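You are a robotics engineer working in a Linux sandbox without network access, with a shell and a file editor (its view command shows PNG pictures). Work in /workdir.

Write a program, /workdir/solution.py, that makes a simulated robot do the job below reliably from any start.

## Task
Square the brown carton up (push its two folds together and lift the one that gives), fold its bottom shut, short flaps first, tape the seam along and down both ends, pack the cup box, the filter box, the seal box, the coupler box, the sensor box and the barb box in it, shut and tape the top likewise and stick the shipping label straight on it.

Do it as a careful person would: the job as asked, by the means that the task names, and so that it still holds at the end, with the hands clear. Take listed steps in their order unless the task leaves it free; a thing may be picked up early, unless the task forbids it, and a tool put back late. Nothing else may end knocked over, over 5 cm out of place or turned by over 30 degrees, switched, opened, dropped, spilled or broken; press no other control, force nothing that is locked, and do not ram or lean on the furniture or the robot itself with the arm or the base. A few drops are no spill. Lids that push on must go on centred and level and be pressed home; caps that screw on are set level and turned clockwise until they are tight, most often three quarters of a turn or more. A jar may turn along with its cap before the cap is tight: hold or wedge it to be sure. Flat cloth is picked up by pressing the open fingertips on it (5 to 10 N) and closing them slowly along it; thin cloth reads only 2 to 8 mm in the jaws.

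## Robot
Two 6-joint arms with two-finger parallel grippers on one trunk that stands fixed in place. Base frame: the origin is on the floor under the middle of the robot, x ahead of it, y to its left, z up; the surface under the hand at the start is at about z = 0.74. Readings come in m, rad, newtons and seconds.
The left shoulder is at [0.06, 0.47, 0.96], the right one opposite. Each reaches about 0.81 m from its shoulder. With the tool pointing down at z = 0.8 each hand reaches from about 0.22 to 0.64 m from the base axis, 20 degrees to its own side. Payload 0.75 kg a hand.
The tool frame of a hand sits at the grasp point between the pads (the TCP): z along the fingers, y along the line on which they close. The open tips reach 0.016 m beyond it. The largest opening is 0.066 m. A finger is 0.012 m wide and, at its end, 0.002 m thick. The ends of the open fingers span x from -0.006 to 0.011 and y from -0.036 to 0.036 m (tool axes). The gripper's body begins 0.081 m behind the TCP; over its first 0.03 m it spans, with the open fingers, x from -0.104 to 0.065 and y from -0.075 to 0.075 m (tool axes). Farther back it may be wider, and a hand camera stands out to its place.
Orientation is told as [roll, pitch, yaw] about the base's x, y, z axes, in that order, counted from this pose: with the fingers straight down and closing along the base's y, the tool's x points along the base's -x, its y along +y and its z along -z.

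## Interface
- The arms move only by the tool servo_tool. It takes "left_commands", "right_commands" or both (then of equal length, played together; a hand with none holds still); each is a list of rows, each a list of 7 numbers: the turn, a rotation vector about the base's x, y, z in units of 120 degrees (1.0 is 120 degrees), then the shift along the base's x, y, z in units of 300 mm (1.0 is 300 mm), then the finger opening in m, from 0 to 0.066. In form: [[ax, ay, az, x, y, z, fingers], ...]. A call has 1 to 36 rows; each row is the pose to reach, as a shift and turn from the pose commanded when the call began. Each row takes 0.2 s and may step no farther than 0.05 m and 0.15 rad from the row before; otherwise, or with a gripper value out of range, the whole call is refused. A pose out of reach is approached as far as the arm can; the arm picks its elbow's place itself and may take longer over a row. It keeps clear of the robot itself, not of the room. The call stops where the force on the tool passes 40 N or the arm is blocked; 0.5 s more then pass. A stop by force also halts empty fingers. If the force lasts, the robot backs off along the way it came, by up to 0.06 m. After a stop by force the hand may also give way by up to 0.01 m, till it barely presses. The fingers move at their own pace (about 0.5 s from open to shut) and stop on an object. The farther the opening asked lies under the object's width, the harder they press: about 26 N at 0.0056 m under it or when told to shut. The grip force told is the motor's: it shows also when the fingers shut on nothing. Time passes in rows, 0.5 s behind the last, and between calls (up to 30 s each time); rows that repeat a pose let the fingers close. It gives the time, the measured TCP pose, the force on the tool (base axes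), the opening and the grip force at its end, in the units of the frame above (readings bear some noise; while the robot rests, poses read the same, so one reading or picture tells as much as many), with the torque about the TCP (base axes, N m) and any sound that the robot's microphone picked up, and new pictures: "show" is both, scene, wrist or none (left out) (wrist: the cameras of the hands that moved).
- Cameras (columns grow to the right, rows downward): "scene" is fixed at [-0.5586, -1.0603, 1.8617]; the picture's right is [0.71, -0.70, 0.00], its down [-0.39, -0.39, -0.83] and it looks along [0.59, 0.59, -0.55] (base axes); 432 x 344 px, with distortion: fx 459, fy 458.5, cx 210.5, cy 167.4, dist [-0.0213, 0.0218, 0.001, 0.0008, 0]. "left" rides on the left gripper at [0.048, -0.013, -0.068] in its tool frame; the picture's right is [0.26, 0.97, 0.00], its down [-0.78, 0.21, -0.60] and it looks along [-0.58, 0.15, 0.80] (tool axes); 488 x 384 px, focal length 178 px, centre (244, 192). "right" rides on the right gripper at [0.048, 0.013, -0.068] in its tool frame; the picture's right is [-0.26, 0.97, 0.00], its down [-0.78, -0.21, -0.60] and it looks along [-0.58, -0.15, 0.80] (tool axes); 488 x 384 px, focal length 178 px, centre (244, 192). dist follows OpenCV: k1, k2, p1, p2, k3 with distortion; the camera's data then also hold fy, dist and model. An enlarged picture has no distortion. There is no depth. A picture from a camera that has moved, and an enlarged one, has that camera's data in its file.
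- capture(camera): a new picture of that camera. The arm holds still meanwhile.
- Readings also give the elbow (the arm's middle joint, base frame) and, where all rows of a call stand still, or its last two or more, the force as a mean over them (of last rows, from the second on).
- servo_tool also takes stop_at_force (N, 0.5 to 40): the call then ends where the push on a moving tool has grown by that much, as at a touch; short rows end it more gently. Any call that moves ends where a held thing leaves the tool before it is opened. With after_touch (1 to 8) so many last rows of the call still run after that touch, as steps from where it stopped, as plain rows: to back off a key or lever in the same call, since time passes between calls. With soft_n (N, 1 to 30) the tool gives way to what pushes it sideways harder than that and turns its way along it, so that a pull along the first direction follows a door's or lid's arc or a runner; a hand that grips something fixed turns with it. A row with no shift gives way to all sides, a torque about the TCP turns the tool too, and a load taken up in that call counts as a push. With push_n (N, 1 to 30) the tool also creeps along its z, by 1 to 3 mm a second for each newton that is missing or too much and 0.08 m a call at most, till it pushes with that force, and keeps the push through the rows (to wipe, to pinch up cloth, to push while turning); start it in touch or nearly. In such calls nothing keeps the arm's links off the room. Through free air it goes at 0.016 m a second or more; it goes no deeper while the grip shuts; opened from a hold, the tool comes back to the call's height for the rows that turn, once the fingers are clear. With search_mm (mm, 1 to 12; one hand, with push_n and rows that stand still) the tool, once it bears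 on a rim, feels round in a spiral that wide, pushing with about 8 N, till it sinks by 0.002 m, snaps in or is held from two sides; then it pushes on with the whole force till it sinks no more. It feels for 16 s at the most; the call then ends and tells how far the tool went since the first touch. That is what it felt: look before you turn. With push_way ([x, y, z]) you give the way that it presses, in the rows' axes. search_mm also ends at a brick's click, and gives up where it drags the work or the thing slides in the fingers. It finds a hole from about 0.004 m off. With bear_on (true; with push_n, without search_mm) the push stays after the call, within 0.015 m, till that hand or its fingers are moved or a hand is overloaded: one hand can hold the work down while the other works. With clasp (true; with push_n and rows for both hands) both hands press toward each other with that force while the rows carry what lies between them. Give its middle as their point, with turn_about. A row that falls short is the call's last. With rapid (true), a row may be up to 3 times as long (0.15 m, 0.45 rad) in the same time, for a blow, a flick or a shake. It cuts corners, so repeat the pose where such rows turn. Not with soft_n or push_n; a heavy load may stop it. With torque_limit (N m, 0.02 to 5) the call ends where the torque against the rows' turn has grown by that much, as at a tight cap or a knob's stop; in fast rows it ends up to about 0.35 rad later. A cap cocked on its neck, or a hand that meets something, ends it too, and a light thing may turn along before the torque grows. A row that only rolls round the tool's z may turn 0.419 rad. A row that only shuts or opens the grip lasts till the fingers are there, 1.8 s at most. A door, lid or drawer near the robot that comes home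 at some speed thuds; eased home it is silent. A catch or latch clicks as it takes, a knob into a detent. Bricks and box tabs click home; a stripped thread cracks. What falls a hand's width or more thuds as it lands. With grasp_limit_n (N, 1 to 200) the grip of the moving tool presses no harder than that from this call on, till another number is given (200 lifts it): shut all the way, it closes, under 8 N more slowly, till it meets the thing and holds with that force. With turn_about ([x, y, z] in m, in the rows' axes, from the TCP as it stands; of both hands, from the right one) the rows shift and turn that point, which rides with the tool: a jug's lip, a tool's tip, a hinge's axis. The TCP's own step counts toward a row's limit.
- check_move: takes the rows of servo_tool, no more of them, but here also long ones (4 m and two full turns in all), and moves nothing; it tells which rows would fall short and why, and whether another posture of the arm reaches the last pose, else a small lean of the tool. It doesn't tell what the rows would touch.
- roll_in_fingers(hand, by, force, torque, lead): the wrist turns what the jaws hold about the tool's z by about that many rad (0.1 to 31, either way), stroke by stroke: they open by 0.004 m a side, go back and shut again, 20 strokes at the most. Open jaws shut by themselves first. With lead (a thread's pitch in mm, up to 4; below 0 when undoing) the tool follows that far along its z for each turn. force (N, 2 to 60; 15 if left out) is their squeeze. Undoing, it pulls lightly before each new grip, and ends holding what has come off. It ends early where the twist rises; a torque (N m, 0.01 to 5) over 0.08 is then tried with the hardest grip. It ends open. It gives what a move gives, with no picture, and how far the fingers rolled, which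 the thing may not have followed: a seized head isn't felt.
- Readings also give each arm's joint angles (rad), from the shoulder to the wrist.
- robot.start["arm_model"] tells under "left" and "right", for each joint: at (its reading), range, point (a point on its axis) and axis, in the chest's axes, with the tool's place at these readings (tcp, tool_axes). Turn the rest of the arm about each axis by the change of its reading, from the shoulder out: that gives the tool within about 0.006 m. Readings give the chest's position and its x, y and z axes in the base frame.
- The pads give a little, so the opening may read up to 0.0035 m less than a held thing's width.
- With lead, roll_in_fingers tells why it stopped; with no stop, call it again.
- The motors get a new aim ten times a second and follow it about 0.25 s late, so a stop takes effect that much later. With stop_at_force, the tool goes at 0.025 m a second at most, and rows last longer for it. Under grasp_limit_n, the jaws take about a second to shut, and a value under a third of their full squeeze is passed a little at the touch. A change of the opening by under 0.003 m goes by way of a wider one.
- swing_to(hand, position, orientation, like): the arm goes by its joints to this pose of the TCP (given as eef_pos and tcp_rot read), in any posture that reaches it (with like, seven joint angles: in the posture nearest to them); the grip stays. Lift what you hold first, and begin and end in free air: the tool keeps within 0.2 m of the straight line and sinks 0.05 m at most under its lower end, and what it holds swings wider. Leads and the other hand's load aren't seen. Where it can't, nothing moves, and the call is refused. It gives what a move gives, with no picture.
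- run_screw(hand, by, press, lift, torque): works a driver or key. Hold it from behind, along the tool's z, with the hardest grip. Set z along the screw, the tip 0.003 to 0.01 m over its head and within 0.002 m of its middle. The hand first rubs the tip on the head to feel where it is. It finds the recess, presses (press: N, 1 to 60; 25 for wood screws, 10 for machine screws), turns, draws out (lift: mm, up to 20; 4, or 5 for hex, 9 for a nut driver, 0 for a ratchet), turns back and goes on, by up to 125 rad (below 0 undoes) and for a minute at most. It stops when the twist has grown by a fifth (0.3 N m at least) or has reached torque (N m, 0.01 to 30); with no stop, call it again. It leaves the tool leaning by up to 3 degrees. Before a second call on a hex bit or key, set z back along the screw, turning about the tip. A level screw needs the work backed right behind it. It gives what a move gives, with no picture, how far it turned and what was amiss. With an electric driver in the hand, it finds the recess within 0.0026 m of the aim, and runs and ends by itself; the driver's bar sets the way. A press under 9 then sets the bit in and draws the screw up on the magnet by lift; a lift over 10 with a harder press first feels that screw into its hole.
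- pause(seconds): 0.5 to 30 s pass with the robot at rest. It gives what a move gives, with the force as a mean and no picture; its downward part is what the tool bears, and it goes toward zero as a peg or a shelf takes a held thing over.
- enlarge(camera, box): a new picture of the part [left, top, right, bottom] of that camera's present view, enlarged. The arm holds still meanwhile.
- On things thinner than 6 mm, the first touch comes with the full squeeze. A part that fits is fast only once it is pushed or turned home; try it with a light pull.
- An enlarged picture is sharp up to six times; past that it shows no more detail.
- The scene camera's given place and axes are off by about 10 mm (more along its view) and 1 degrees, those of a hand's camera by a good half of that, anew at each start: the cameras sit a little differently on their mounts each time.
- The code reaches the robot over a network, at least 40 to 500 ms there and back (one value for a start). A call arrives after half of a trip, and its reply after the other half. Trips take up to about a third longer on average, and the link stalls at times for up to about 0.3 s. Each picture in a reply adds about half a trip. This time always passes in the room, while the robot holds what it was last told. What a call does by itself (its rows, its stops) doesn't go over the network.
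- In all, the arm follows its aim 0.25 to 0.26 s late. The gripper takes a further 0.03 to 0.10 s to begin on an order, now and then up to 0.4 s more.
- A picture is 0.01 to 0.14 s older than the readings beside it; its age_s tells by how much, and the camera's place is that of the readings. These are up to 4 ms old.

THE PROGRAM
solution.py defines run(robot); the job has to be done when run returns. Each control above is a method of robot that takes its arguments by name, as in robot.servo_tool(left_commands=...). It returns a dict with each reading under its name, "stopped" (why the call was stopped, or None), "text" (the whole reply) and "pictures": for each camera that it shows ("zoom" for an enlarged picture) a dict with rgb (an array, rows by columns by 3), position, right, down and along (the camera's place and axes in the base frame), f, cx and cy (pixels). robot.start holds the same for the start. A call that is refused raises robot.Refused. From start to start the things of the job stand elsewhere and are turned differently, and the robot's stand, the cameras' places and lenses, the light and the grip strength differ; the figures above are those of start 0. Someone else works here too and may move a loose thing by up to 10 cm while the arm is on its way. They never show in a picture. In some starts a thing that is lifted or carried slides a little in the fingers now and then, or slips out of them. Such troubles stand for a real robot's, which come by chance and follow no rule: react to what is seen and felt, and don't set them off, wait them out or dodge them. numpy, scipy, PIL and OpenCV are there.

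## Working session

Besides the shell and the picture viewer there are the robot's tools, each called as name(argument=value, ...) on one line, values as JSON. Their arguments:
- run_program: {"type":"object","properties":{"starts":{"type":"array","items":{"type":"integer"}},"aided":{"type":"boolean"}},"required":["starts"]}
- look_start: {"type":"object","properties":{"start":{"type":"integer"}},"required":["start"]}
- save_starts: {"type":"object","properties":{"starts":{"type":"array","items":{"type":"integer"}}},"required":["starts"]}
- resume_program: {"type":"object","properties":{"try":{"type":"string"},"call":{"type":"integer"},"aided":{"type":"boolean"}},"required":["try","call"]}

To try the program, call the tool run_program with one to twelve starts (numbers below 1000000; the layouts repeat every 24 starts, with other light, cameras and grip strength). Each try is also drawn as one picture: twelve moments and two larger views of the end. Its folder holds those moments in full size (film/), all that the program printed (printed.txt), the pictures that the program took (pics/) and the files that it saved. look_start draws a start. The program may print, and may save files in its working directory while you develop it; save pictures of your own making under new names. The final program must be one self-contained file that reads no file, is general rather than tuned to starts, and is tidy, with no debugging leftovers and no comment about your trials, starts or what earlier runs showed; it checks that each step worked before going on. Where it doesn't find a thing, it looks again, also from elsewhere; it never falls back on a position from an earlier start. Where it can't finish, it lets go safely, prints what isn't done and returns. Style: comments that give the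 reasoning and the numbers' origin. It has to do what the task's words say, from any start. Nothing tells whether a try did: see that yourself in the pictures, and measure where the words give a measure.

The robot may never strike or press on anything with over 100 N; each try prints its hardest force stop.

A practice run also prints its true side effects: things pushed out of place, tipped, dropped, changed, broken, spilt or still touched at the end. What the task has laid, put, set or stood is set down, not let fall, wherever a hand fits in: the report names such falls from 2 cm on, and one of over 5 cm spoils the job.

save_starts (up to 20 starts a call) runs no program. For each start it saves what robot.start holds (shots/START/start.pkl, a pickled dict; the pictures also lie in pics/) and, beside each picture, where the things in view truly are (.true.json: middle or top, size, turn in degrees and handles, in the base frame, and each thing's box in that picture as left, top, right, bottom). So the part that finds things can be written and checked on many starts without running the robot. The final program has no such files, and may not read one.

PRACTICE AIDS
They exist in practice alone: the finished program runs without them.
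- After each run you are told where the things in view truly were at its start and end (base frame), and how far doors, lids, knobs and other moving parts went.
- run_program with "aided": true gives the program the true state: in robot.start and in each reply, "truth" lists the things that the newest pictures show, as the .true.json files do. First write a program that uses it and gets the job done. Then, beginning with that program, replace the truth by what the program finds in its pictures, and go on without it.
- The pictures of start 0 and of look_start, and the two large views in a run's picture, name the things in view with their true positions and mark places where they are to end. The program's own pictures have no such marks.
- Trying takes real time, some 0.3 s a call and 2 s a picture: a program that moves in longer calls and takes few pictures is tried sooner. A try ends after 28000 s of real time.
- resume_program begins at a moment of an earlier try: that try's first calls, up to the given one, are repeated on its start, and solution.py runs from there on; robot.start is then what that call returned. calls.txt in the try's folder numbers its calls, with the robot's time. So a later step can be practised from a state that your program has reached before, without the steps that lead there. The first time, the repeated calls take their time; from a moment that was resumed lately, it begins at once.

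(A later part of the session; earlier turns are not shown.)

View /tmp/m.png

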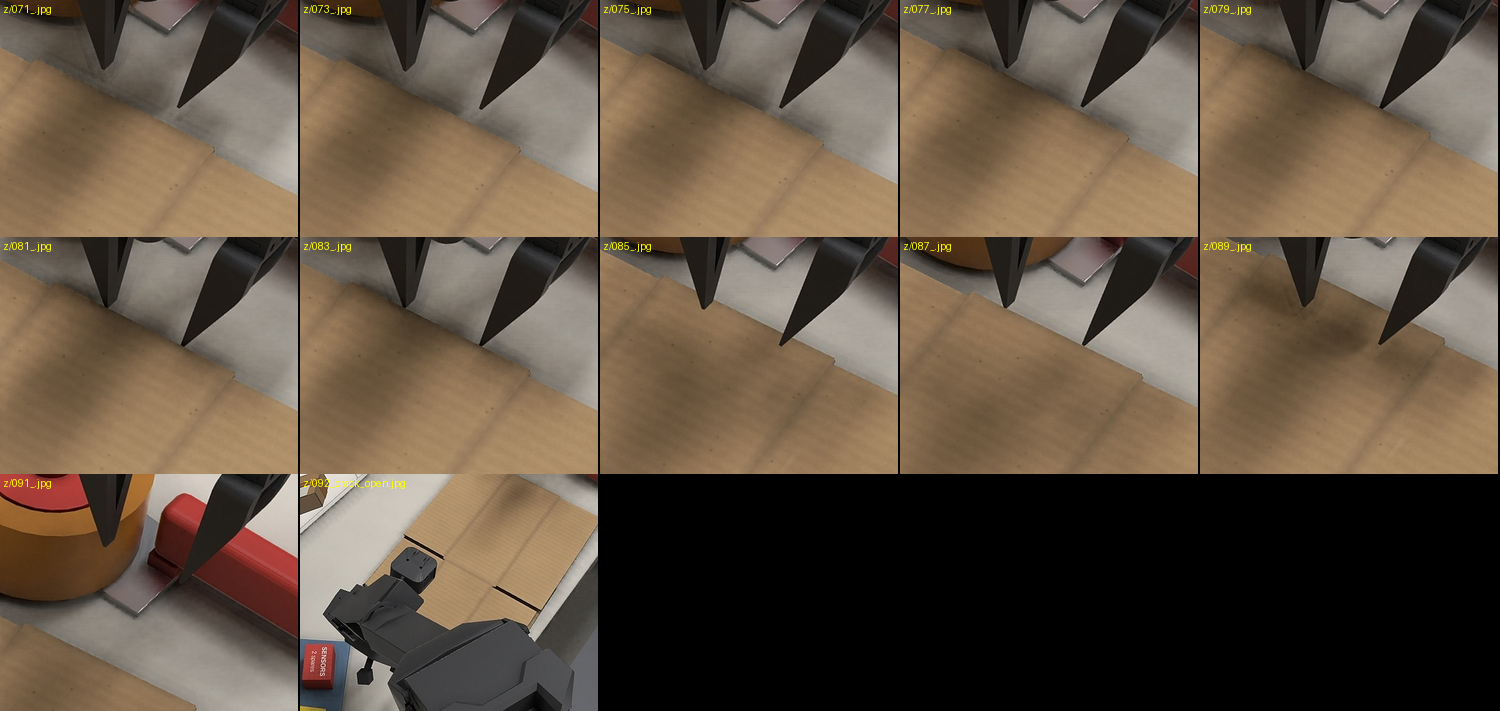

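```bash
cd /workdir && wc -l src/*.py && cat src/00_head.py src/10_arm.py
```

```text
   73 src/00_head.py
  327 src/10_arm.py
  102 src/20_calib.py
  123 src/30_vision.py
  147 src/40_things.py
  820 src/50_job.py
 1592 total
"""Squares up, tapes, packs, shuts and labels a carton with two soft-jointed arms.

Lengths are in m and forces in N. Angles are in degrees, but for joint angles (rad).
"""
import itertools
import re
from collections import namedtuple

import cv2
import numpy as np
from scipy.ndimage import binary_fill_holes
from scipy.optimize import minimize
from scipy.spatial.transform import Rotation

# ---------------------------------------------------------------- geometry

EX, EY, UP = np.eye(3)
ZERO = np.zeros(3)
DOWN = np.diag([-1.0, 1.0, -1.0])  # tool axes with the fingers straight down
TABLE = 0.74
ramp = np.interp
norm = np.linalg.norm


def cos(angle):
    return np.cos(np.radians(angle))


def sin(angle):
    return np.sin(np.radians(angle))


def unit(v):
    return np.asarray(v, float) / norm(v, axis=-1, keepdims=True)


def heading(v):
    return np.degrees(np.arctan2(v[1], v[0]))


def spin(axis, rad):
    """Rotation matrix about the coordinate axis with this index."""
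    i, j = (axis + 1) % 3, (axis + 2) % 3
    R = np.eye(3)
    R[i, i] = R[j, j] = np.cos(rad)
    R[j, i] = np.sin(rad)
    R[i, j] = -R[j, i]
    return R


def yawed(angle):
    return spin(2, np.radians(angle))


def turned(axis, angle):
    return Rotation.from_rotvec(unit(axis) * np.radians(angle)).as_matrix()


def rotvec(R):
    return Rotation.from_matrix(R).as_rotvec()


def axes(z, x=None, y=None):
    """Tool axes with the fingers along z, and x (or y) as near to the given way as can be."""
    z = unit(z)
    x = unit(np.cross(np.cross(z, x) if y is None else y, z))
    return np.column_stack([x, np.cross(z, x), z])


class Mishap(Exception):
    """A step did not have its effect."""


# ---------------------------------------------------------------- arms

# Link lengths and joint ranges from robot.start["arm_model"], without its rigid third joint.
# The upper arm is cranked by CRANK; the elbow is kept a little short of straight.
UPPER_ARM, FOREARM, HAND, CRANK = 0.3059, 0.3001, 0.1997, 0.1974
TIPS = 0.016  # from the TCP to the ends of the fingers
LOWEST = np.array([-3.0, -1.75, 0.4, -3.02, -1.79, -3.02])
HIGHEST = np.array([3.0, 1.2, 3.05, 3.02, 2.16, 3.02])
WIDE = 0.066
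NARROWEST = {'tape gun': 0.012, 'box': 0.029}  # an opening under this means that the thing is gone

# How each joint comes to rest off its command, fitted to joint readings: sag per N m of the
# arm's own weight, give per N m of outer load, and a dead band from friction that grows with load.
SAG = np.array([0, 2.8, 3.4, 15, 10, 15]) * 1e-3
GIVE = np.array([15, 5.5, 5.5, 15, 10, 45]) * 1e-3
FRICTION = np.array([4.9, 3.5, 4.5, 2.5, 2.5, 5]) * 1e-3
FRICTION_PER_NM = np.array([0, 1.1, 1, 1, 1, 0]) * 1e-3

# Outermost points of the hand, in tool axes from the fingertips: tips, rail, mounts and wrist.
HULL = np.array([[0, .036, 0], [0, -.036, 0], [.03, .075, -.097], [.03, -.075, -.097],
                 [-.03, .075, -.097], [-.03, -.075, -.097], [-.105, 0, -.112], [.068, 0, -.09],
                 [.05, 0, -.216], [-.05, 0, -.216], [0, .05, -.216], [0, -.05, -.216]])

# What a hand is to do: the middle of its fingertips, its axes, its opening, the force it exerts.
Pose = namedtuple('Pose', 'p R gap push', defaults=[ZERO])
# The same with joint angles in place of p and R.
Posture = namedtuple('Posture', 'q gap push', defaults=[ZERO])


def shifted(pose, by, **changes):
    return pose._replace(p=pose.p + by, **changes)


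def backed(pose, by, **changes):
    """The pose drawn back along the fingers, and pushing no more."""
    return shifted(pose, -by * pose.R[:, 2], push=ZERO, **changes)


def between(a, b, t):
    R = Rotation.from_rotvec(t * rotvec(b.R @ a.R.T)).as_matrix() @ a.R
    return Pose(a.p + t * (b.p - a.p), R, b.gap, a.push + t * (b.push - a.push))


class Arm:
    """Kinematics and state of one arm. Joint angles are true ones: reading plus offset."""

    def __init__(self, name):
        self.name = name
        self.side = 1 if name == 'left' else -1
        self.shoulder = np.array([0.06, 0.47 * self.side, 0.96])
        self.offset = np.zeros(6)      # of the joints' zeros
        self.mount = np.zeros(6)       # shift and turn of the camera from its given place
        self.grey = np.full(3, 145.0)  # how that camera renders the grey table
        self.point = ZERO              # where the hand or its tool touches, from the fingertips
        self.holds = None
        self.load = (0.0, ZERO)        # weight and middle of what it holds
        self.hull = HULL
        self.slack = np.zeros(6)       # the side of its dead band on which each joint rests
        self.posture = self.pose = self.command = None
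        self.reading = self.gap = self.squeeze = None

    def unload(self):
        self.holds, self.point, self.load, self.hull = None, ZERO, (0.0, ZERO), HULL

    def chain(self, q):
        """Fingertips, tool axes, and a point on and the direction of each joint's axis."""
        mirror = -self.side
        waist = spin(2, mirror * q[0])
        elbow = self.shoulder + UPPER_ARM * waist @ spin(1, q[1] + CRANK)[:, 2]
        fore = waist @ spin(1, q[1] + q[2] - np.pi / 2) @ spin(0, mirror * q[3])
        wrist = elbow + FOREARM * fore[:, 0]
        R = fore @ spin(1, q[4] + np.pi / 2) @ spin(2, mirror * q[5])
        points = np.array([self.shoulder, self.shoulder, elbow, wrist, wrist, wrist])
        ways = np.array([mirror * UP, waist[:, 1], waist[:, 1],
                         mirror * fore[:, 0], fore[:, 1], mirror * R[:, 2]])
        return wrist + (HAND + TIPS) * R[:, 2], R, points, ways

    def now(self):
        """Where the hand has truly got to."""
        return Pose(*self.chain(self.reading + self.offset)[:2], self.gap)

    def solve(self, pose, bend=1):
        """Joint angles for a pose, with the wrist bent this way (1 or -1)."""
        mirror = -self.side
        w = pose.p - (HAND + TIPS) * pose.R[:, 2] - self.shoulder
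        reach = min(norm(w), UPPER_ARM + FOREARM - 0.002)
        waist = np.arctan2(w[1], w[0])
        lean = np.arctan2(norm(w[:2]), w[2]) - np.arccos(
            (UPPER_ARM ** 2 + reach ** 2 - FOREARM ** 2) / (2 * UPPER_ARM * reach))
        elbow = np.arccos((reach ** 2 - UPPER_ARM ** 2 - FOREARM ** 2) / (2 * UPPER_ARM * FOREARM))
        W = (spin(2, waist) @ spin(1, lean + elbow - np.pi / 2)).T @ pose.R @ spin(1, -np.pi / 2)
        q = [mirror * waist, lean - CRANK, elbow + CRANK,
             mirror * np.arctan2(bend * W[1, 0], -bend * W[2, 0]),
             bend * np.arccos(np.clip(W[0, 0], -1, 1)),
             mirror * np.arctan2(bend * W[0, 1], bend * W[0, 2])]
        return self.follow(pose, np.clip((q - self.offset + np.pi) % (2 * np.pi) - np.pi, LOWEST, HIGHEST) + self.offset)

    def follow(self, pose, last):
        """Joint angles for a pose, near the last ones.

        The point that touches counts most (1 mm as much as 3 degrees), so at the end of the reach
        the tool leans instead of falling short. Weak pulls toward the last angles and toward an
        unrolled forearm keep a nearly straight wrist from whirling round.
        """
        q, goal = last, pose.p + pose.R @ self.point
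        lowest, highest = LOWEST + self.offset, HIGHEST + self.offset
        for _ in range(30):
            p, R, points, ways = self.chain(q)
            p = p + R @ self.point
            error = np.r_[goal - p, 0.02 * rotvec(pose.R @ R.T), 0.0015 * (last - q), -0.0008 * q[3]]
            slope = np.vstack([np.cross(ways, p - points).T, 0.02 * ways.T, 0.0015 * np.eye(6),
                               0.0008 * np.eye(6)[3]])
            step = np.linalg.lstsq(slope, error, rcond=None)[0]
            free = ~((q <= lowest) & (step < 0) | (q >= highest) & (step > 0))
            if not free.all():
                step = np.linalg.lstsq(slope * free, error, rcond=None)[0]
            q = np.clip(q + step / max(1, abs(step).max() / 0.2), lowest, highest)
            if abs(step).max() < 2e-3:
                break
        return q

    def rehearse(self, poses, bend):
        """The first joint angles for a run of poses, and how badly the arm would follow the run."""
        first = q = self.solve(poses[0], bend)
        worst = 0.0
        for a, b in zip(poses[:1] + poses, poses):
            parts = 1 + int(max(norm(b.p - a.p) / 0.05, norm(rotvec(b.R @ a.R.T)) / 0.25))
            for i in range(parts):
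                pose = between(a, b, (i + 1) / parts)
                q = self.follow(pose, q)
                p, R = self.chain(q)[:2]
                worst = max(worst, norm(p - pose.p) * 10 + norm(rotvec(R @ pose.R.T))
                            + 0.1 * max(0, 0.3 - abs(q[4])))
        return first, worst + 0.002 * abs(first - self.posture.q).sum()

    def entry(self, poses):
        """The posture from which a run of poses is followed best."""
        q, _ = min((self.rehearse(poses, bend) for bend in (1, -1)), key=lambda trial: trial[1])
        return Posture(q, poses[0].gap)

    def raised(self, q, floor):
        """The posture leaned back at the shoulder till the whole hand is above this height."""
        q = q.copy()
        for _ in range(20):
            p, R = self.chain(q)[:2]
            missing = floor - p[2] - (self.hull @ R[2]).min()
            if missing < 0.001:
                break
            q[1] -= missing / 0.7
        return q

    def aim(self, posture, moved):
        """The TCP pose to command so that the soft joints come to rest in this posture."""
        p, R, points, ways = self.chain(posture.q)
        shoulder, _, elbow, wrist = points[:4]

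        def torque(at, force):
            return np.cross(ways, at - points) @ force

        # Weights of the upper arm, the forearm and the hand, on the joints that bear them.
        own = (torque(shoulder + 0.68 * (elbow - shoulder), -7.75 * UP) * [1, 1, 0, 0, 0, 0]
               + torque(elbow + 0.6 * (wrist - elbow), -7.16 * UP) * [1, 1, 1, 0, 0, 0]
               + torque(wrist + R @ [-0.005, 0, 0.09], -6.87 * UP))
        outer = torque(p + R @ self.point, posture.push) + torque(p + R @ self.load[1], self.load[0] * UP)
        self.slack = np.clip(self.slack + moved / 0.002, -1, 1)
        lead = GIVE * outer - SAG * own + self.slack * (FRICTION + FRICTION_PER_NM * abs(own - outer))
        return backed(Pose(*self.chain(posture.q - self.offset + lead)[:2], posture.gap), TIPS)

    def adopt(self, posture):
        self.posture = posture
        self.pose = Pose(*self.chain(posture.q)[:2], posture.gap, posture.push)


class Rig:
    """Moves the two arms, singly or in step."""

    def __init__(self, robot):
        self.robot = robot
        self.arms = self.left, self.right = Arm('left'), Arm('right')
        self.heard = ''
        self.note(robot.start)
        for arm in self.arms:
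            arm.adopt(Posture(arm.reading, WIDE))
            arm.command = backed(arm.pose, TIPS)

    def note(self, reply):
        for arm in self.arms:
            arm.reading = np.delete(reply[arm.name + '_joint angles'], 2)
            arm.gap = reply[arm.name + '_finger_gap']
            arm.squeeze = reply[arm.name + '_grasp_force']
        self.heard += ''.join(line for line in reply['text'].splitlines() if 'heard' in line)
        return reply

    def anchor(self, arm):
        """Rows count from the commanded pose, which no reading tells; a swing makes it known."""
        command = arm.aim(arm.posture, 0.0)
        try:
            self.note(self.robot.swing_to(
                hand=arm.name, position=command.p.tolist(),
                orientation=Rotation.from_matrix(command.R @ DOWN).as_euler('xyz').tolist(),
                like=np.insert(arm.posture.q - arm.offset, 2, 0).tolist()))
        except self.robot.Refused as refusal:
            self.give_up([arm], refusal)
        arm.command = command

    def play(self, tracks, rest=0):
        """Plays equally long lists of postures, with more in between where they lie far apart."""
        rows = []
        for goals in zip(*tracks.values()):
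            parts = 1
            for arm, goal in zip(tracks, goals):
                (p0, R0), (p1, R1) = arm.chain(arm.posture.q)[:2], arm.chain(goal.q)[:2]
                parts = max(parts, int(np.ceil(max(
                    norm(p1 - p0) / 0.034 + norm(goal.push - arm.posture.push) / 3,
                    norm(rotvec(R1 @ R0.T)) / 0.115, abs(goal.q - arm.posture.q).max() / 0.14))))
            for share in np.arange(1, parts + 1) / parts:
                rows.append([])
                for arm, goal in zip(tracks, goals):
                    q, _, push = (a + share * (b - a) for a, b in zip(arm.posture, goal))
                    rows[-1].append(arm.aim(Posture(q, goal.gap, push), (goal.q - arm.posture.q) / parts))
            for arm, goal in zip(tracks, goals):
                arm.adopt(goal)
        rows += rows[-1:] * rest
        while rows:
            rows = self.send(list(tracks), rows)
        if any(abs(arm.reading + arm.offset - arm.posture.q).max() > 0.7 for arm in tracks):
            self.give_up(tracks, 'an arm has taken another posture than meant')

    def give_up(self, arms, reason):
        for arm in arms:
            arm.adopt(Posture(arm.reading + arm.offset, arm.command.gap))
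        raise Mishap(reason)

    def send(self, arms, rows):
        """Sends as many rows as one call takes, in steps that it allows. Returns those left."""
        sent, last = [], [arm.command for arm in arms]
        while rows and len(sent) < 36:
            parts = np.ceil(max(max(norm(b.p - a.p) / 0.048, norm(rotvec(b.R @ a.R.T)) / 0.145)
                                for a, b in zip(last, rows[0])))
            last = rows.pop(0) if parts <= 1 else [between(a, b, 1 / parts) for a, b in zip(last, rows[0])]
            sent.append(last)
        reply = self.note(self.robot.servo_tool(**{arm.name + '_commands': [
            np.r_[rotvec(pose.R @ arm.command.R.T) / np.radians(120), (pose.p - arm.command.p) / 0.3,
                  np.clip(pose.gap, 0, WIDE)].tolist() for pose in track]
            for arm, track in zip(arms, zip(*sent))}))
        stopped = reply['stopped'] or 'out of reach' in reply['text'] and 'a pose was out of reach'
        for arm, pose in zip(arms, last):  # after a stop, rows count from the measured pose
            arm.command = backed(Pose(*arm.chain(arm.reading)[:2], pose.gap), TIPS) if stopped else pose
        lost = [arm.holds for arm in self.arms if arm.holds and arm.gap < NARROWEST[arm.holds]]
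        # The robot also stops when something that the fingers merely touched slides off them.
        if stopped and 'left the tool' in stopped and not lost:
            return sent[int(re.search(r'row (\d+)', stopped).group(1)) - 1:] + rows
        if stopped or lost:
            self.give_up(arms, 'the %s slipped out' % lost[0] if lost else stopped)
        return rows

    def fly(self, tracks):
        """Like play, through free air. Rows cannot steer a straight wrist, so there the arms swing."""
        while any(tracks.values()):
            bends = [min(abs(posture.q[4] - arm.offset[4]) for arm, posture in zip(tracks, row))
                     for row in zip(*([arm.posture] + track for arm, track in tracks.items()))]
            count = np.argmax(np.r_[bends, 0] < 0.12) - 1
            if count > 0:
                self.play({arm: track[:count] for arm, track in tracks.items()})
            else:
                count = 4
                for arm, track in tracks.items():
                    arm.adopt(track[:count][-1])
                    self.anchor(arm)
            tracks = {arm: track[count:] for arm, track in tracks.items()}

    def move(self, paths, step=0.03, rest=0):
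        """Moves hands in straight lines through their poses, by at most step in a row."""
        paths = {arm: [arm.pose] + ([path] if isinstance(path, Pose) else list(path))
                 for arm, path in paths.items()}
        tracks = {arm: [arm.posture] for arm in paths}
        for k in range(1, max(map(len, paths.values()))):
            legs = {arm: (path + path[-1:] * k)[k - 1:k + 1] for arm, path in paths.items()}
            parts = 1 + int(max(max(norm(b.p - a.p), 0.12 * norm(rotvec(b.R @ a.R.T)))
                                for a, b in legs.values()) / step)
            for arm, (a, b) in legs.items():
                for i in range(parts):
                    pose = between(a, b, (i + 1) / parts)
                    tracks[arm].append(Posture(arm.follow(pose, tracks[arm][-1].q), pose.gap, pose.push))
        self.play({arm: track[1:] for arm, track in tracks.items()}, rest)
        for arm, path in paths.items():
            arm.pose = path[-1]

    def grip(self, arms, gap):
        self.move({arm: arm.pose._replace(gap=gap) for arm in arms}, rest=3)

    def travel(self, goals, floor):
        """Takes arms to postures by their joints, keeping the hands above a height on the way."""
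        parts = 1 + int(max(abs(goal.q - arm.posture.q).max() for arm, goal in goals.items()) / 0.13)
        tracks = {}
        for arm, goal in goals.items():
            way = [arm.raised(q, floor) for q in np.linspace(arm.posture.q, goal.q, parts + 1)]
            tracks[arm] = [Posture(way[0], arm.posture.gap)] + [Posture(q, goal.gap) for q in way[1:]] + [goal]
        self.fly(tracks)

    def approach(self, paths, floor):
        """Travels to the first pose of each path, in the posture that suits the whole path."""
        self.travel({arm: arm.entry(path) for arm, path in paths.items()}, floor)
        for arm, path in paths.items():
            arm.pose = path[0]

    def glide(self, arm, via, path):
        """Like approach, but with the fingertips led through given points in close quarters."""
        q, goal = arm.posture.q, arm.entry(path)
        corners = np.array([arm.pose.p, *via, path[0].p])
        lengths = np.r_[0, np.cumsum(norm(np.diff(corners, axis=0), axis=1))]
        parts = 1 + int(max(lengths[-1] / 0.018, abs(goal.q - q).max() / 0.13))
        track = []
        for share in np.arange(1, parts) / parts:
            point = [ramp(share * lengths[-1], lengths, values) for values in corners.T]
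            q = arm.posture.q + share * (goal.q - arm.posture.q)
            for _ in range(5):
                p, _, points, ways = arm.chain(q)
                q[:3] += np.linalg.lstsq(np.cross(ways, p - points)[:3].T, point - p, rcond=0.05)[0]
            track.append(Posture(q, goal.gap))
        self.fly({arm: track + [goal]})
        arm.pose = path[0]

    def look(self, arms):
        return [View(arm, self.robot.capture(camera=arm.name)['pictures'][arm.name]) for arm in arms]
```

```bash
cd /workdir && sed -n 1,330p src/50_job.py
```

```text
# ---------------------------------------------------------------- the job

# Where the fingertips go to look at a thing: back toward the robot, out to the arm's own side,
# and up, as shares of the distance. The later ones serve when the thing is not found.
VANTAGES = np.array([[-.25, .7, .75], [-.15, .35, 1.05], [.1, .9, .85]])
ABOVE = np.array([[-.3, 0, 1], [-.5, .3, 1.7], [-.1, -.2, 1.6]])
PARKED = Posture(np.array([.1, -.45, 1.9, 0, 1.5, .1]), WIDE)
# Postures between picking up and taping, in which the gun's weight cannot twist it in the fingers.
GUN_RAISED, GUN_READY = np.array([[.05, 0, 1.9, 1.35, -.4, -2.5], [.1, 0, 1.9, -1.15, -.4, 1.7]])
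LABEL_SPOT = -0.025, -0.036
PEEL = np.array([[-.03, 0, .003], [-.04, 0, .02]])
CREASE = 2.7  # N at the fingertips that fold a flap


def one_finger(point, R, gap, side, push=ZERO):
    """The pose that puts the fingertip which lies toward side on the point."""
    return Pose(point - R[:, 1] * np.sign(R[:, 1] @ side) * (gap / 2 + 0.001), R, gap, push)


def on_label(middle, yaw, tilt, gap=0.0):
    """The right fingers on the near right corner of a label whose near third is bent up by tilt.

    They come from the side, as the wrist would be too near the shoulder in line with the label.
    """
    bend = spin(1, np.radians(tilt))
    corner = bend @ [-0.025, -0.022, 0] - LABEL_LENGTH / 6 * EX
    return Pose(middle + yawed(yaw) @ corner, yawed(yaw) @ bend @ axes(yawed(55)[:, 0], y=UP), gap)


class Job(Rig):
    """The steps of the job. Each begins by looking, so that it can be run again after a mishap."""

    def __init__(self, robot):
        super().__init__(robot)
        self.edge = self.carton = self.label = self.box_home = None
        self.gun = self.gun_home = self.gun_axes = self.seat = self.handle = None
        self.shear, self.flaps = 2.0, np.zeros(2)
        self.boxes = {}
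        self.ceiling = FEEDER  # top of the highest thing that the hands have to pass over

    def both(self, pose_of, values):
        return {arm: [pose_of(arm.side, value) for value in values] for arm in self.arms}

    def reach(self, paths):
        self.approach(paths, self.ceiling + 0.025)

    def park(self, arms):
        self.travel({arm: PARKED for arm in arms}, self.ceiling + 0.025)

    # ------------------------------------------------------------ looking

    def view(self, arms, target, vantage):
        goals = {}
        for arm in arms:
            away = vantage * [1, arm.side, 1]
            R = axes(-away, -EX) @ spin(1, 0.1)  # keeps the thing off the picture's upper edge
            goals[arm] = Posture(arm.solve(Pose(target + away, R, WIDE)), WIDE)
            goals[arm] = goals[arm]._replace(q=arm.raised(goals[arm].q, self.ceiling + 0.025))
        self.travel(goals, self.ceiling + 0.025)
        return self.look(arms)

    def seek(self, name, arms, target, vantages, colour, shape, guess, pitch, span, enough=0.6):
        """Finds a thing near where it was last, or else farther off and from more places."""
        views = []
        for vantage in vantages:
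            views = views[-2:] + self.view(arms, target, vantage)
            for reach in (np.r_[pitch[:2], span[2:]], np.array(span)):
                values, quality = find(views, colour, shape, guess, pitch, reach)
                if quality > enough:
                    return values
        raise Mishap('the %s is not to be seen as it should be' % name)

    def see_sleeve(self):
        middle = self.carton.at(-HALF_WIDTH * cos(self.shear), 0, HALF_WIDTH * sin(self.shear))
        *spot, self.shear = self.seek(
            'carton', self.arms, middle, 0.33 * VANTAGES, 'card', sleeve, [*self.carton.spot, self.shear],
            [.03, .03, 10, 25], [.12, .15, 20, 75], 0.75)
        self.carton = Stand(*spot, TABLE)

    def see_carton(self, shut=False):
        """Finds the standing carton and, unless they are known to be shut, the angles of its flaps."""
        rim, count = self.carton.rim, 3 if shut else 5

        def shape(x, y, azimuth, short=90, long=90):
            return Stand(x, y, azimuth, rim).faces(min(short, 90), min(long, 90))

        values = self.seek('carton', self.arms, self.carton.at(0, 0, -0.03), 0.32 * VANTAGES, 'card', shape,
                           [*self.carton.spot, *self.flaps][:count], [.025, .025, 10, 15, 15][:count],
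                           [.125, .125, 40, 0, 0][:count], 0.75)
        self.carton = Stand(*values[:3], rim)
        self.flaps = np.full(2, 90.0) if shut else np.minimum(values[3:], 90)

    def see_gun(self):
        self.gun = self.seek('tape gun', [self.right], np.r_[self.gun[:2], GUN_LEVEL], 0.24 * ABOVE, 'red',
                             lying_gun, self.gun, [.02, .02, 12], [.14, .14, 48])

    def see_label(self):
        self.label = self.seek('label', [self.right], np.r_[self.label[:2], FEEDER], 0.15 * ABOVE, 'white',
                               flat_label, self.label, [.02, .02, 15], [.12, .12, 30])

    def see_box(self, name):
        self.boxes[name] = self.seek(
            name + ' box', [self.left], np.r_[self.boxes[name][:2], BOARD], 0.19 * ABOVE, BOXES[name],
            small_box(BOXES[name]), self.boxes[name], [.012, .012, 30], [.12, .12, 90], 0.5)

    def survey(self):
        """Calibrates the arms and finds everything on the table."""
        for arm in self.arms:
            self.anchor(arm)
        views = []
        for q in CALIBRATION:
            self.travel({arm: Posture(q + arm.offset, WIDE) for arm in self.arms}, 0.9)
            views += self.look(self.arms)
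        doubt = calibrate(self.arms, views)
        for arm in self.arms:
            arm.adopt(Posture(CALIBRATION[-1] + arm.offset, WIDE))
            arm.grey = grey_of([view for view in views if view.arm is arm])
        if doubt > 0.003:
            raise Mishap('the cameras saw too little to calibrate the arms')
        self.chart(views[:2] + views[-2:])

    def chart(self, views):
        """Searches the whole of the table that the arms reach, in views from high above."""
        left, right = views[::2], views[1::2]
        self.edge = table_edge(views[:2])
        spot, _ = find(views, 'card', lambda *v: sleeve(*v, 2), [.45, .1, 90], [.05, .05, 15], [.15, .25, 30])
        self.carton = Stand(*spot, TABLE)
        self.gun, _ = find(right, 'red', lying_gun, [.45, -.3, 0], [.025, .025, 20], [.175, .225, 20])
        self.label, _ = find(right, 'white', flat_label, [.48, -.47, 0], [.025, .025, 20], [.175, .2, 20])
        # Shadows and the floor can pass for black or white, so the bright colours show where the board is.
        board = np.median([find(left, colour, small_box(colour), [.5, .4, 0], [.02, .02, 45], [.26, .28, 0])[0]
                           for colour in ('green', 'red', 'yellow')], axis=0) * [1, 1, 0]
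        for name, colour in BOXES.items():
            spot, _ = find(left, colour, small_box(colour), board, [.02, .02, 45], [.16, .16, 0])
            self.boxes[name], _ = find(left, colour, small_box(colour), spot, [.01, .01, 30], [0, 0, 90])

    # ------------------------------------------------------------ choosing places

    def inside_edge(self, margin):
        return self.edge[0] + 0.03 * self.edge[1] + margin

    def room(self, points):
        """How far these points keep from the gun and from the board under the boxes, in plan."""
        gun = np.array([GUN_ROLL, ZERO, GUN_GRIP, [-.235, .034, 0], [-.29, .034, 0]]) - GUN_GRIP
        discs = [(c, r) for c, r in zip(placed([gun], *self.gun)[0], [.057, .02, 0, 0, 0])]
        discs += [(spot, 0.06) for spot in self.boxes.values()]
        return min(norm(np.array(points)[:, :2] - c[:2], axis=1).min() - r for c, r in discs)

    def squaring_spot(self):
        """A place for the flat carton with room for a hand at each fold, and near the robot."""
        def merit(spot):
            flat, far = Stand(*spot, TABLE), -END - 2 * HALF_WIDTH
            points = [flat.at(s, n) for s in (END, far) for n in np.linspace(-.13, .13, 7)]
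            points += [flat.at(s, n) for s in (END + .025, far - .055) for n in (-.03, .03)]
            feeder = norm(flat.at(far - 0.08, 0)[:2] - self.label[:2]) - 0.11  # from the right camera
            return (min(self.room(points), feeder, 0.02) - 0.1 * abs(spot[0] - 0.4)
                    - 0.05 * abs(spot[1] - 0.12) - 0.0005 * abs(spot[2] - 90))

        nearest = max(0.36, self.inside_edge(0.09))
        return np.array(max(itertools.product(nearest + np.arange(0, .07, .02), np.arange(-.04, .25, .01),
                                              (82, 90, 98)), key=merit))

    def taping_spot(self):
        """The seam has to lie square to the right arm for the gun to reach down both ends."""
        x = max(0.39, self.inside_edge(0.11))
        shoulder = self.right.shoulder
        y = max(shoulder[1] + np.sqrt(0.575 ** 2 - (x - shoulder[0]) ** 2), self.gun[1] + 0.245)
        return np.array([x, y, 90 + heading([x, y] - shoulder[:2])])

    def packing_spot(self):
        """As near to the left arm as leaves its hand room between the spread flaps and the boxes."""
        x = max(0.37, self.inside_edge(0.065))
        y = min(spot[1] - 0.155 - np.sqrt(max(0, 0.11 ** 2 - max(0, spot[0] - x - HALF_WIDTH) ** 2))
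                for spot in self.boxes.values())
        shoulder = self.left.shoulder
        return np.array([x, np.clip(y, shoulder[1] - np.sqrt(0.575 ** 2 - (x - shoulder[0]) ** 2), 0.1), 90])

    # ------------------------------------------------------------ squaring up

    def slide_flat(self, spot):
        """Slides the flat carton along the table under two fingertips."""
        def pressing(side, t, height=0.0, force=6):
            flat = self.carton.toward(spot, t)
            point = flat.at(0.06, 0, 0.008) if side > 0 else flat.at(-0.09, 0, 0.012)
            return Pose(point + height * UP, flat.leaning(20 * side - 5, -12, -flat.n), 0, -force * UP)

        self.reach(self.both(lambda side, t: pressing(side, t, 0.05, 0), (0, 1)))
        self.move(self.both(lambda side, v: pressing(side, 0, *v), ((0, 0), (0, 6))), 0.012)
        self.move(self.both(pressing, np.linspace(0, 1, 5)), 0.008, rest=2)
        self.move(self.both(lambda side, v: pressing(side, 1, *v), ((0, 0), (0.06, 0))), 0.015)

    def square_up(self):
        self.see_sleeve()
        spot = self.squaring_spot()
        for leeway in ([.015, .01, 4], [.02, .015, 8]):
            if self.shear < 10 and (abs(self.carton.spot - spot) > leeway).any():
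                self.slide_flat(spot)
                self.carton = Stand(*spot, TABLE)
                self.see_sleeve()
        for height in (0.007, 0.0055, 0.0085):
            if self.shear < 12:
                self.crack_open(height)
                self.see_sleeve()
        if 12 <= self.shear < 72:
            self.open_sleeve(np.clip(self.carton.spot[1] - spot[1] + 0.12, 0, 0.12))
            self.see_sleeve()
        if not 72 <= self.shear < 108:
            raise Mishap('the carton is not square')

    def crack_open(self, height):
        """Pushes the two folds together and lifts the right one, till the creases take a set.

        The flat carton lies only 3 mm off its dead point, so it gives only if the fingertips'
        corners meet each fold between its two layers. The right corners are set at this height.
        """
        flat = self.carton

        def hand(side, angle=2.0, squeeze=0.0, down=0.0, out=-0.004, up=0.0):
            lean = ramp(angle, [10, 60], [16, 32])
            left = flat.at(0.11, 0, 0.012 * sin(lean))
            right = flat.at(-0.11 - 0.16 * cos(angle), 0, 0.16 * (sin(angle) - sin(2)) + height)
            R = flat.leaning(side * lean, 0, side * flat.s)
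            return Pose((left if side > 0 else right) + 0.006 * R[:, 0] + flat.way(side * out, 0, up), R, 0.04,
                        side * squeeze * unit(right - left) - down * (side > 0) * UP)

        def arc(force, *angles):
            """Returns how far apart the folds then are; the hands flex unseen by 1.1 mm a newton."""
            self.move(self.both(lambda side, angle: hand(side, angle, force * ramp(angle, [25, 45], [1, .5]), 4),
                                angles), 0.005, rest=2)
            return norm(self.left.now().p - self.right.now().p) + 0.0011 * force

        self.reach(self.both(lambda side, up: hand(side, out=0.014, up=up), (0.07, 0)))
        self.move(self.both(lambda side, up: hand(side, out=0.014, up=up), (0.004,)), 0.012)
        self.feel_table()
        level = hand(-1).p[2]
        for out in (0.016, 0.012, 0.009, 0.006, 0.003, 0):  # creeping up, with the height put right at each step
            self.move({self.left: hand(1, out=out, up=0.003 + out / 4), self.right: hand(-1, out=out)}, 0.003, rest=1)
            height += 0.7 * (level - self.right.now().p[2]) * (out > 0)
        self.move(self.both(lambda side, down: hand(side, down=down), (4,)), rest=1)
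        # By 25 degrees the folds have come 9 mm closer, unless the carton merely tilts or has slipped.
        apart = arc(8, 2)
        arc(8, 10, 18)
        for force in (8, 11, 14, 17):
            closer = apart - arc(force, 25)
            print('   closer', force, round(closer * 1e3, 1), end='')
            if closer > 0.005:
                break
        if 0.005 < closer < 0.022:
            self.ceiling, self.shear = TABLE + 0.1, 26.0
            arc(force, 35, 45, 55, 60, 50, 40, 30)
        else:
            arc(4, 15, 6)
        self.move({arm: [shifted(arm.pose, flat.way(arm.side * out, 0, up), push=ZERO)
                         for out, up in ((0, 0), (0.015, 0.003), (0.025, 0.06))] for arm in self.arms}, 0.008)

    def open_sleeve(self, slide):
        """Takes the right fold on along its arc, well past square: the card springs back by half.

        The left fingers stand against their fold as a stop, and slide the carton toward the right
        arm. The right ones straddle theirs, so that it cannot slip up past them.
        """
        flat, first, fork = self.carton, self.shear, 0.04

        def hand(side, angle, share=1.0):
            left = flat.at(0.11 - slide * ramp(angle, [first + 10, 90], [0, 1]), 0)
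            right = left + flat.way(-0.22 - 0.16 * cos(angle), 0, 0.16 * sin(angle))
            push = share * side * 3.5 * unit(right - left)
            if side > 0:
                R = flat.leaning(ramp(angle, [30, 100], [20, 52]), 0, -flat.n)
                return Pose(left + flat.way(0.003, 0, ramp(angle, [30, 90], [.003, .008])), R, 0.002, push)
            lean = ramp(angle, [20, 70, 135], [30, 45, 25])
            R, slope = flat.leaning(-lean, 0, -flat.n), max(angle, 90 - lean)
            inset = fork * (cos(lean) + sin(lean) * cos(slope) / sin(slope)) - 2 * SKIN
            return one_finger(right + flat.way(inset, 0, 3 * SKIN), R, fork, flat.s,
                              push if angle < 115 else push * UP)

        def beside(side, out, up):
            return shifted(hand(side, first, 0), flat.way(side * out, 0, up))

        arcs = self.both(hand, np.linspace(first, 112, 10))
        self.reach({arm: [beside(arm.side, 0.015, 0.07)] + arcs[arm] for arm in self.arms})
        self.move(self.both(lambda side, out: beside(side, out, out / 5), (0.015, 0)), 0.008)
        self.ceiling = TABLE + 2 * (HALF_WIDTH + SKIN)
        self.move(arcs, 0.008)
        self.move({self.left: [shifted(self.left.pose, flat.way(*by), push=ZERO)
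                               for by in ((.04, 0, .03), (.25, 0, .15))], self.right: hand(-1, 116)}, 0.02)
        self.move({self.right: [hand(-1, angle) for angle in (125, 132, 138)]}, 0.006, rest=5)
        back = [shifted(hand(-1, angle, 0), flat.way(0, 0, ramp(angle, [90, 135], [.025, 0])))
                for angle in range(135, 80, -10)]
        self.move({self.right: back + [shifted(back[-1], flat.way(-0.03, 0, 0.04))]}, 0.008)
        self.carton, self.shear = Stand(*flat.at(-slide, 0)[:2], flat.spot[2], TABLE), 84.0

    def feel_table(self):
        """Presses the fingertips on the table: the cameras leave an arm's height a few mm off."""
        self.move({arm: shifted(arm.pose, (TABLE - arm.pose.p[2]) * UP, push=-4 * UP) for arm in self.arms},
                  0.004, rest=2)
        for arm in self.arms:
            p, R = arm.now()[:2]
            lowest = p[2] - 0.006 * abs(R[2, 0]) - arm.gap / 2 * abs(R[2, 1])
            arm.shoulder[2] += np.clip(TABLE - lowest, -0.006, 0.006)
            arm.adopt(arm.posture)

    # ------------------------------------------------------------ carrying the carton

    def carry(self, hold, shares, force):
        """Clasps the end walls, lifts the carton a little, and takes it through hold(side, share)."""
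        def clasp(side, share, lift=0.0, out=0.0, squeeze=force):
            pose, s = hold(side, share)
            return shifted(pose, lift * UP + side * out * s, push=-side * squeeze * s)

        way = self.both(lambda side, share: clasp(side, share, 0.012), shares)
        self.reach({arm: [clasp(arm.side, 0, 0.07, 0.03, 0)] + way[arm] for arm in self.arms})
        self.move(self.both(lambda side, out: clasp(side, 0, 0, out, 0), (0.018,)), 0.02)
        self.move(self.both(lambda side, squeeze: clasp(side, 0, 0, 0, squeeze), (0, force)), 0.005, rest=2)
        if norm(self.left.now().p - self.right.now().p) < 2 * END - 0.012:
            raise Mishap('the carton is not between the hands')
        self.move(way, 0.009)
        self.move(self.both(lambda side, v: clasp(side, 1, 0, *v), ((0, force), (0.003, 0))), 0.004, rest=2)
        self.move(self.both(lambda side, v: clasp(side, 1, *v, 0), ((0.005, 0.025), (0.07, 0.04))), 0.012)

    def stand_up(self):
        """Rolls the lying carton away from the robot onto its top flaps."""
        self.see_sleeve()
        lying, slant = self.carton, cos(self.shear) / sin(self.shear)
        start = Stand(*lying.at(-HALF_WIDTH * slant, 0)[:2], lying.spot[2], TABLE)
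        spot = np.array([max(0.39, self.inside_edge(0.11)), max(0.0, self.gun[1] + 0.31), 90])

        def hold(side, share):
            now, roll = start.toward(spot, share), 90 * share
            M = turned(now.s, roll)
```

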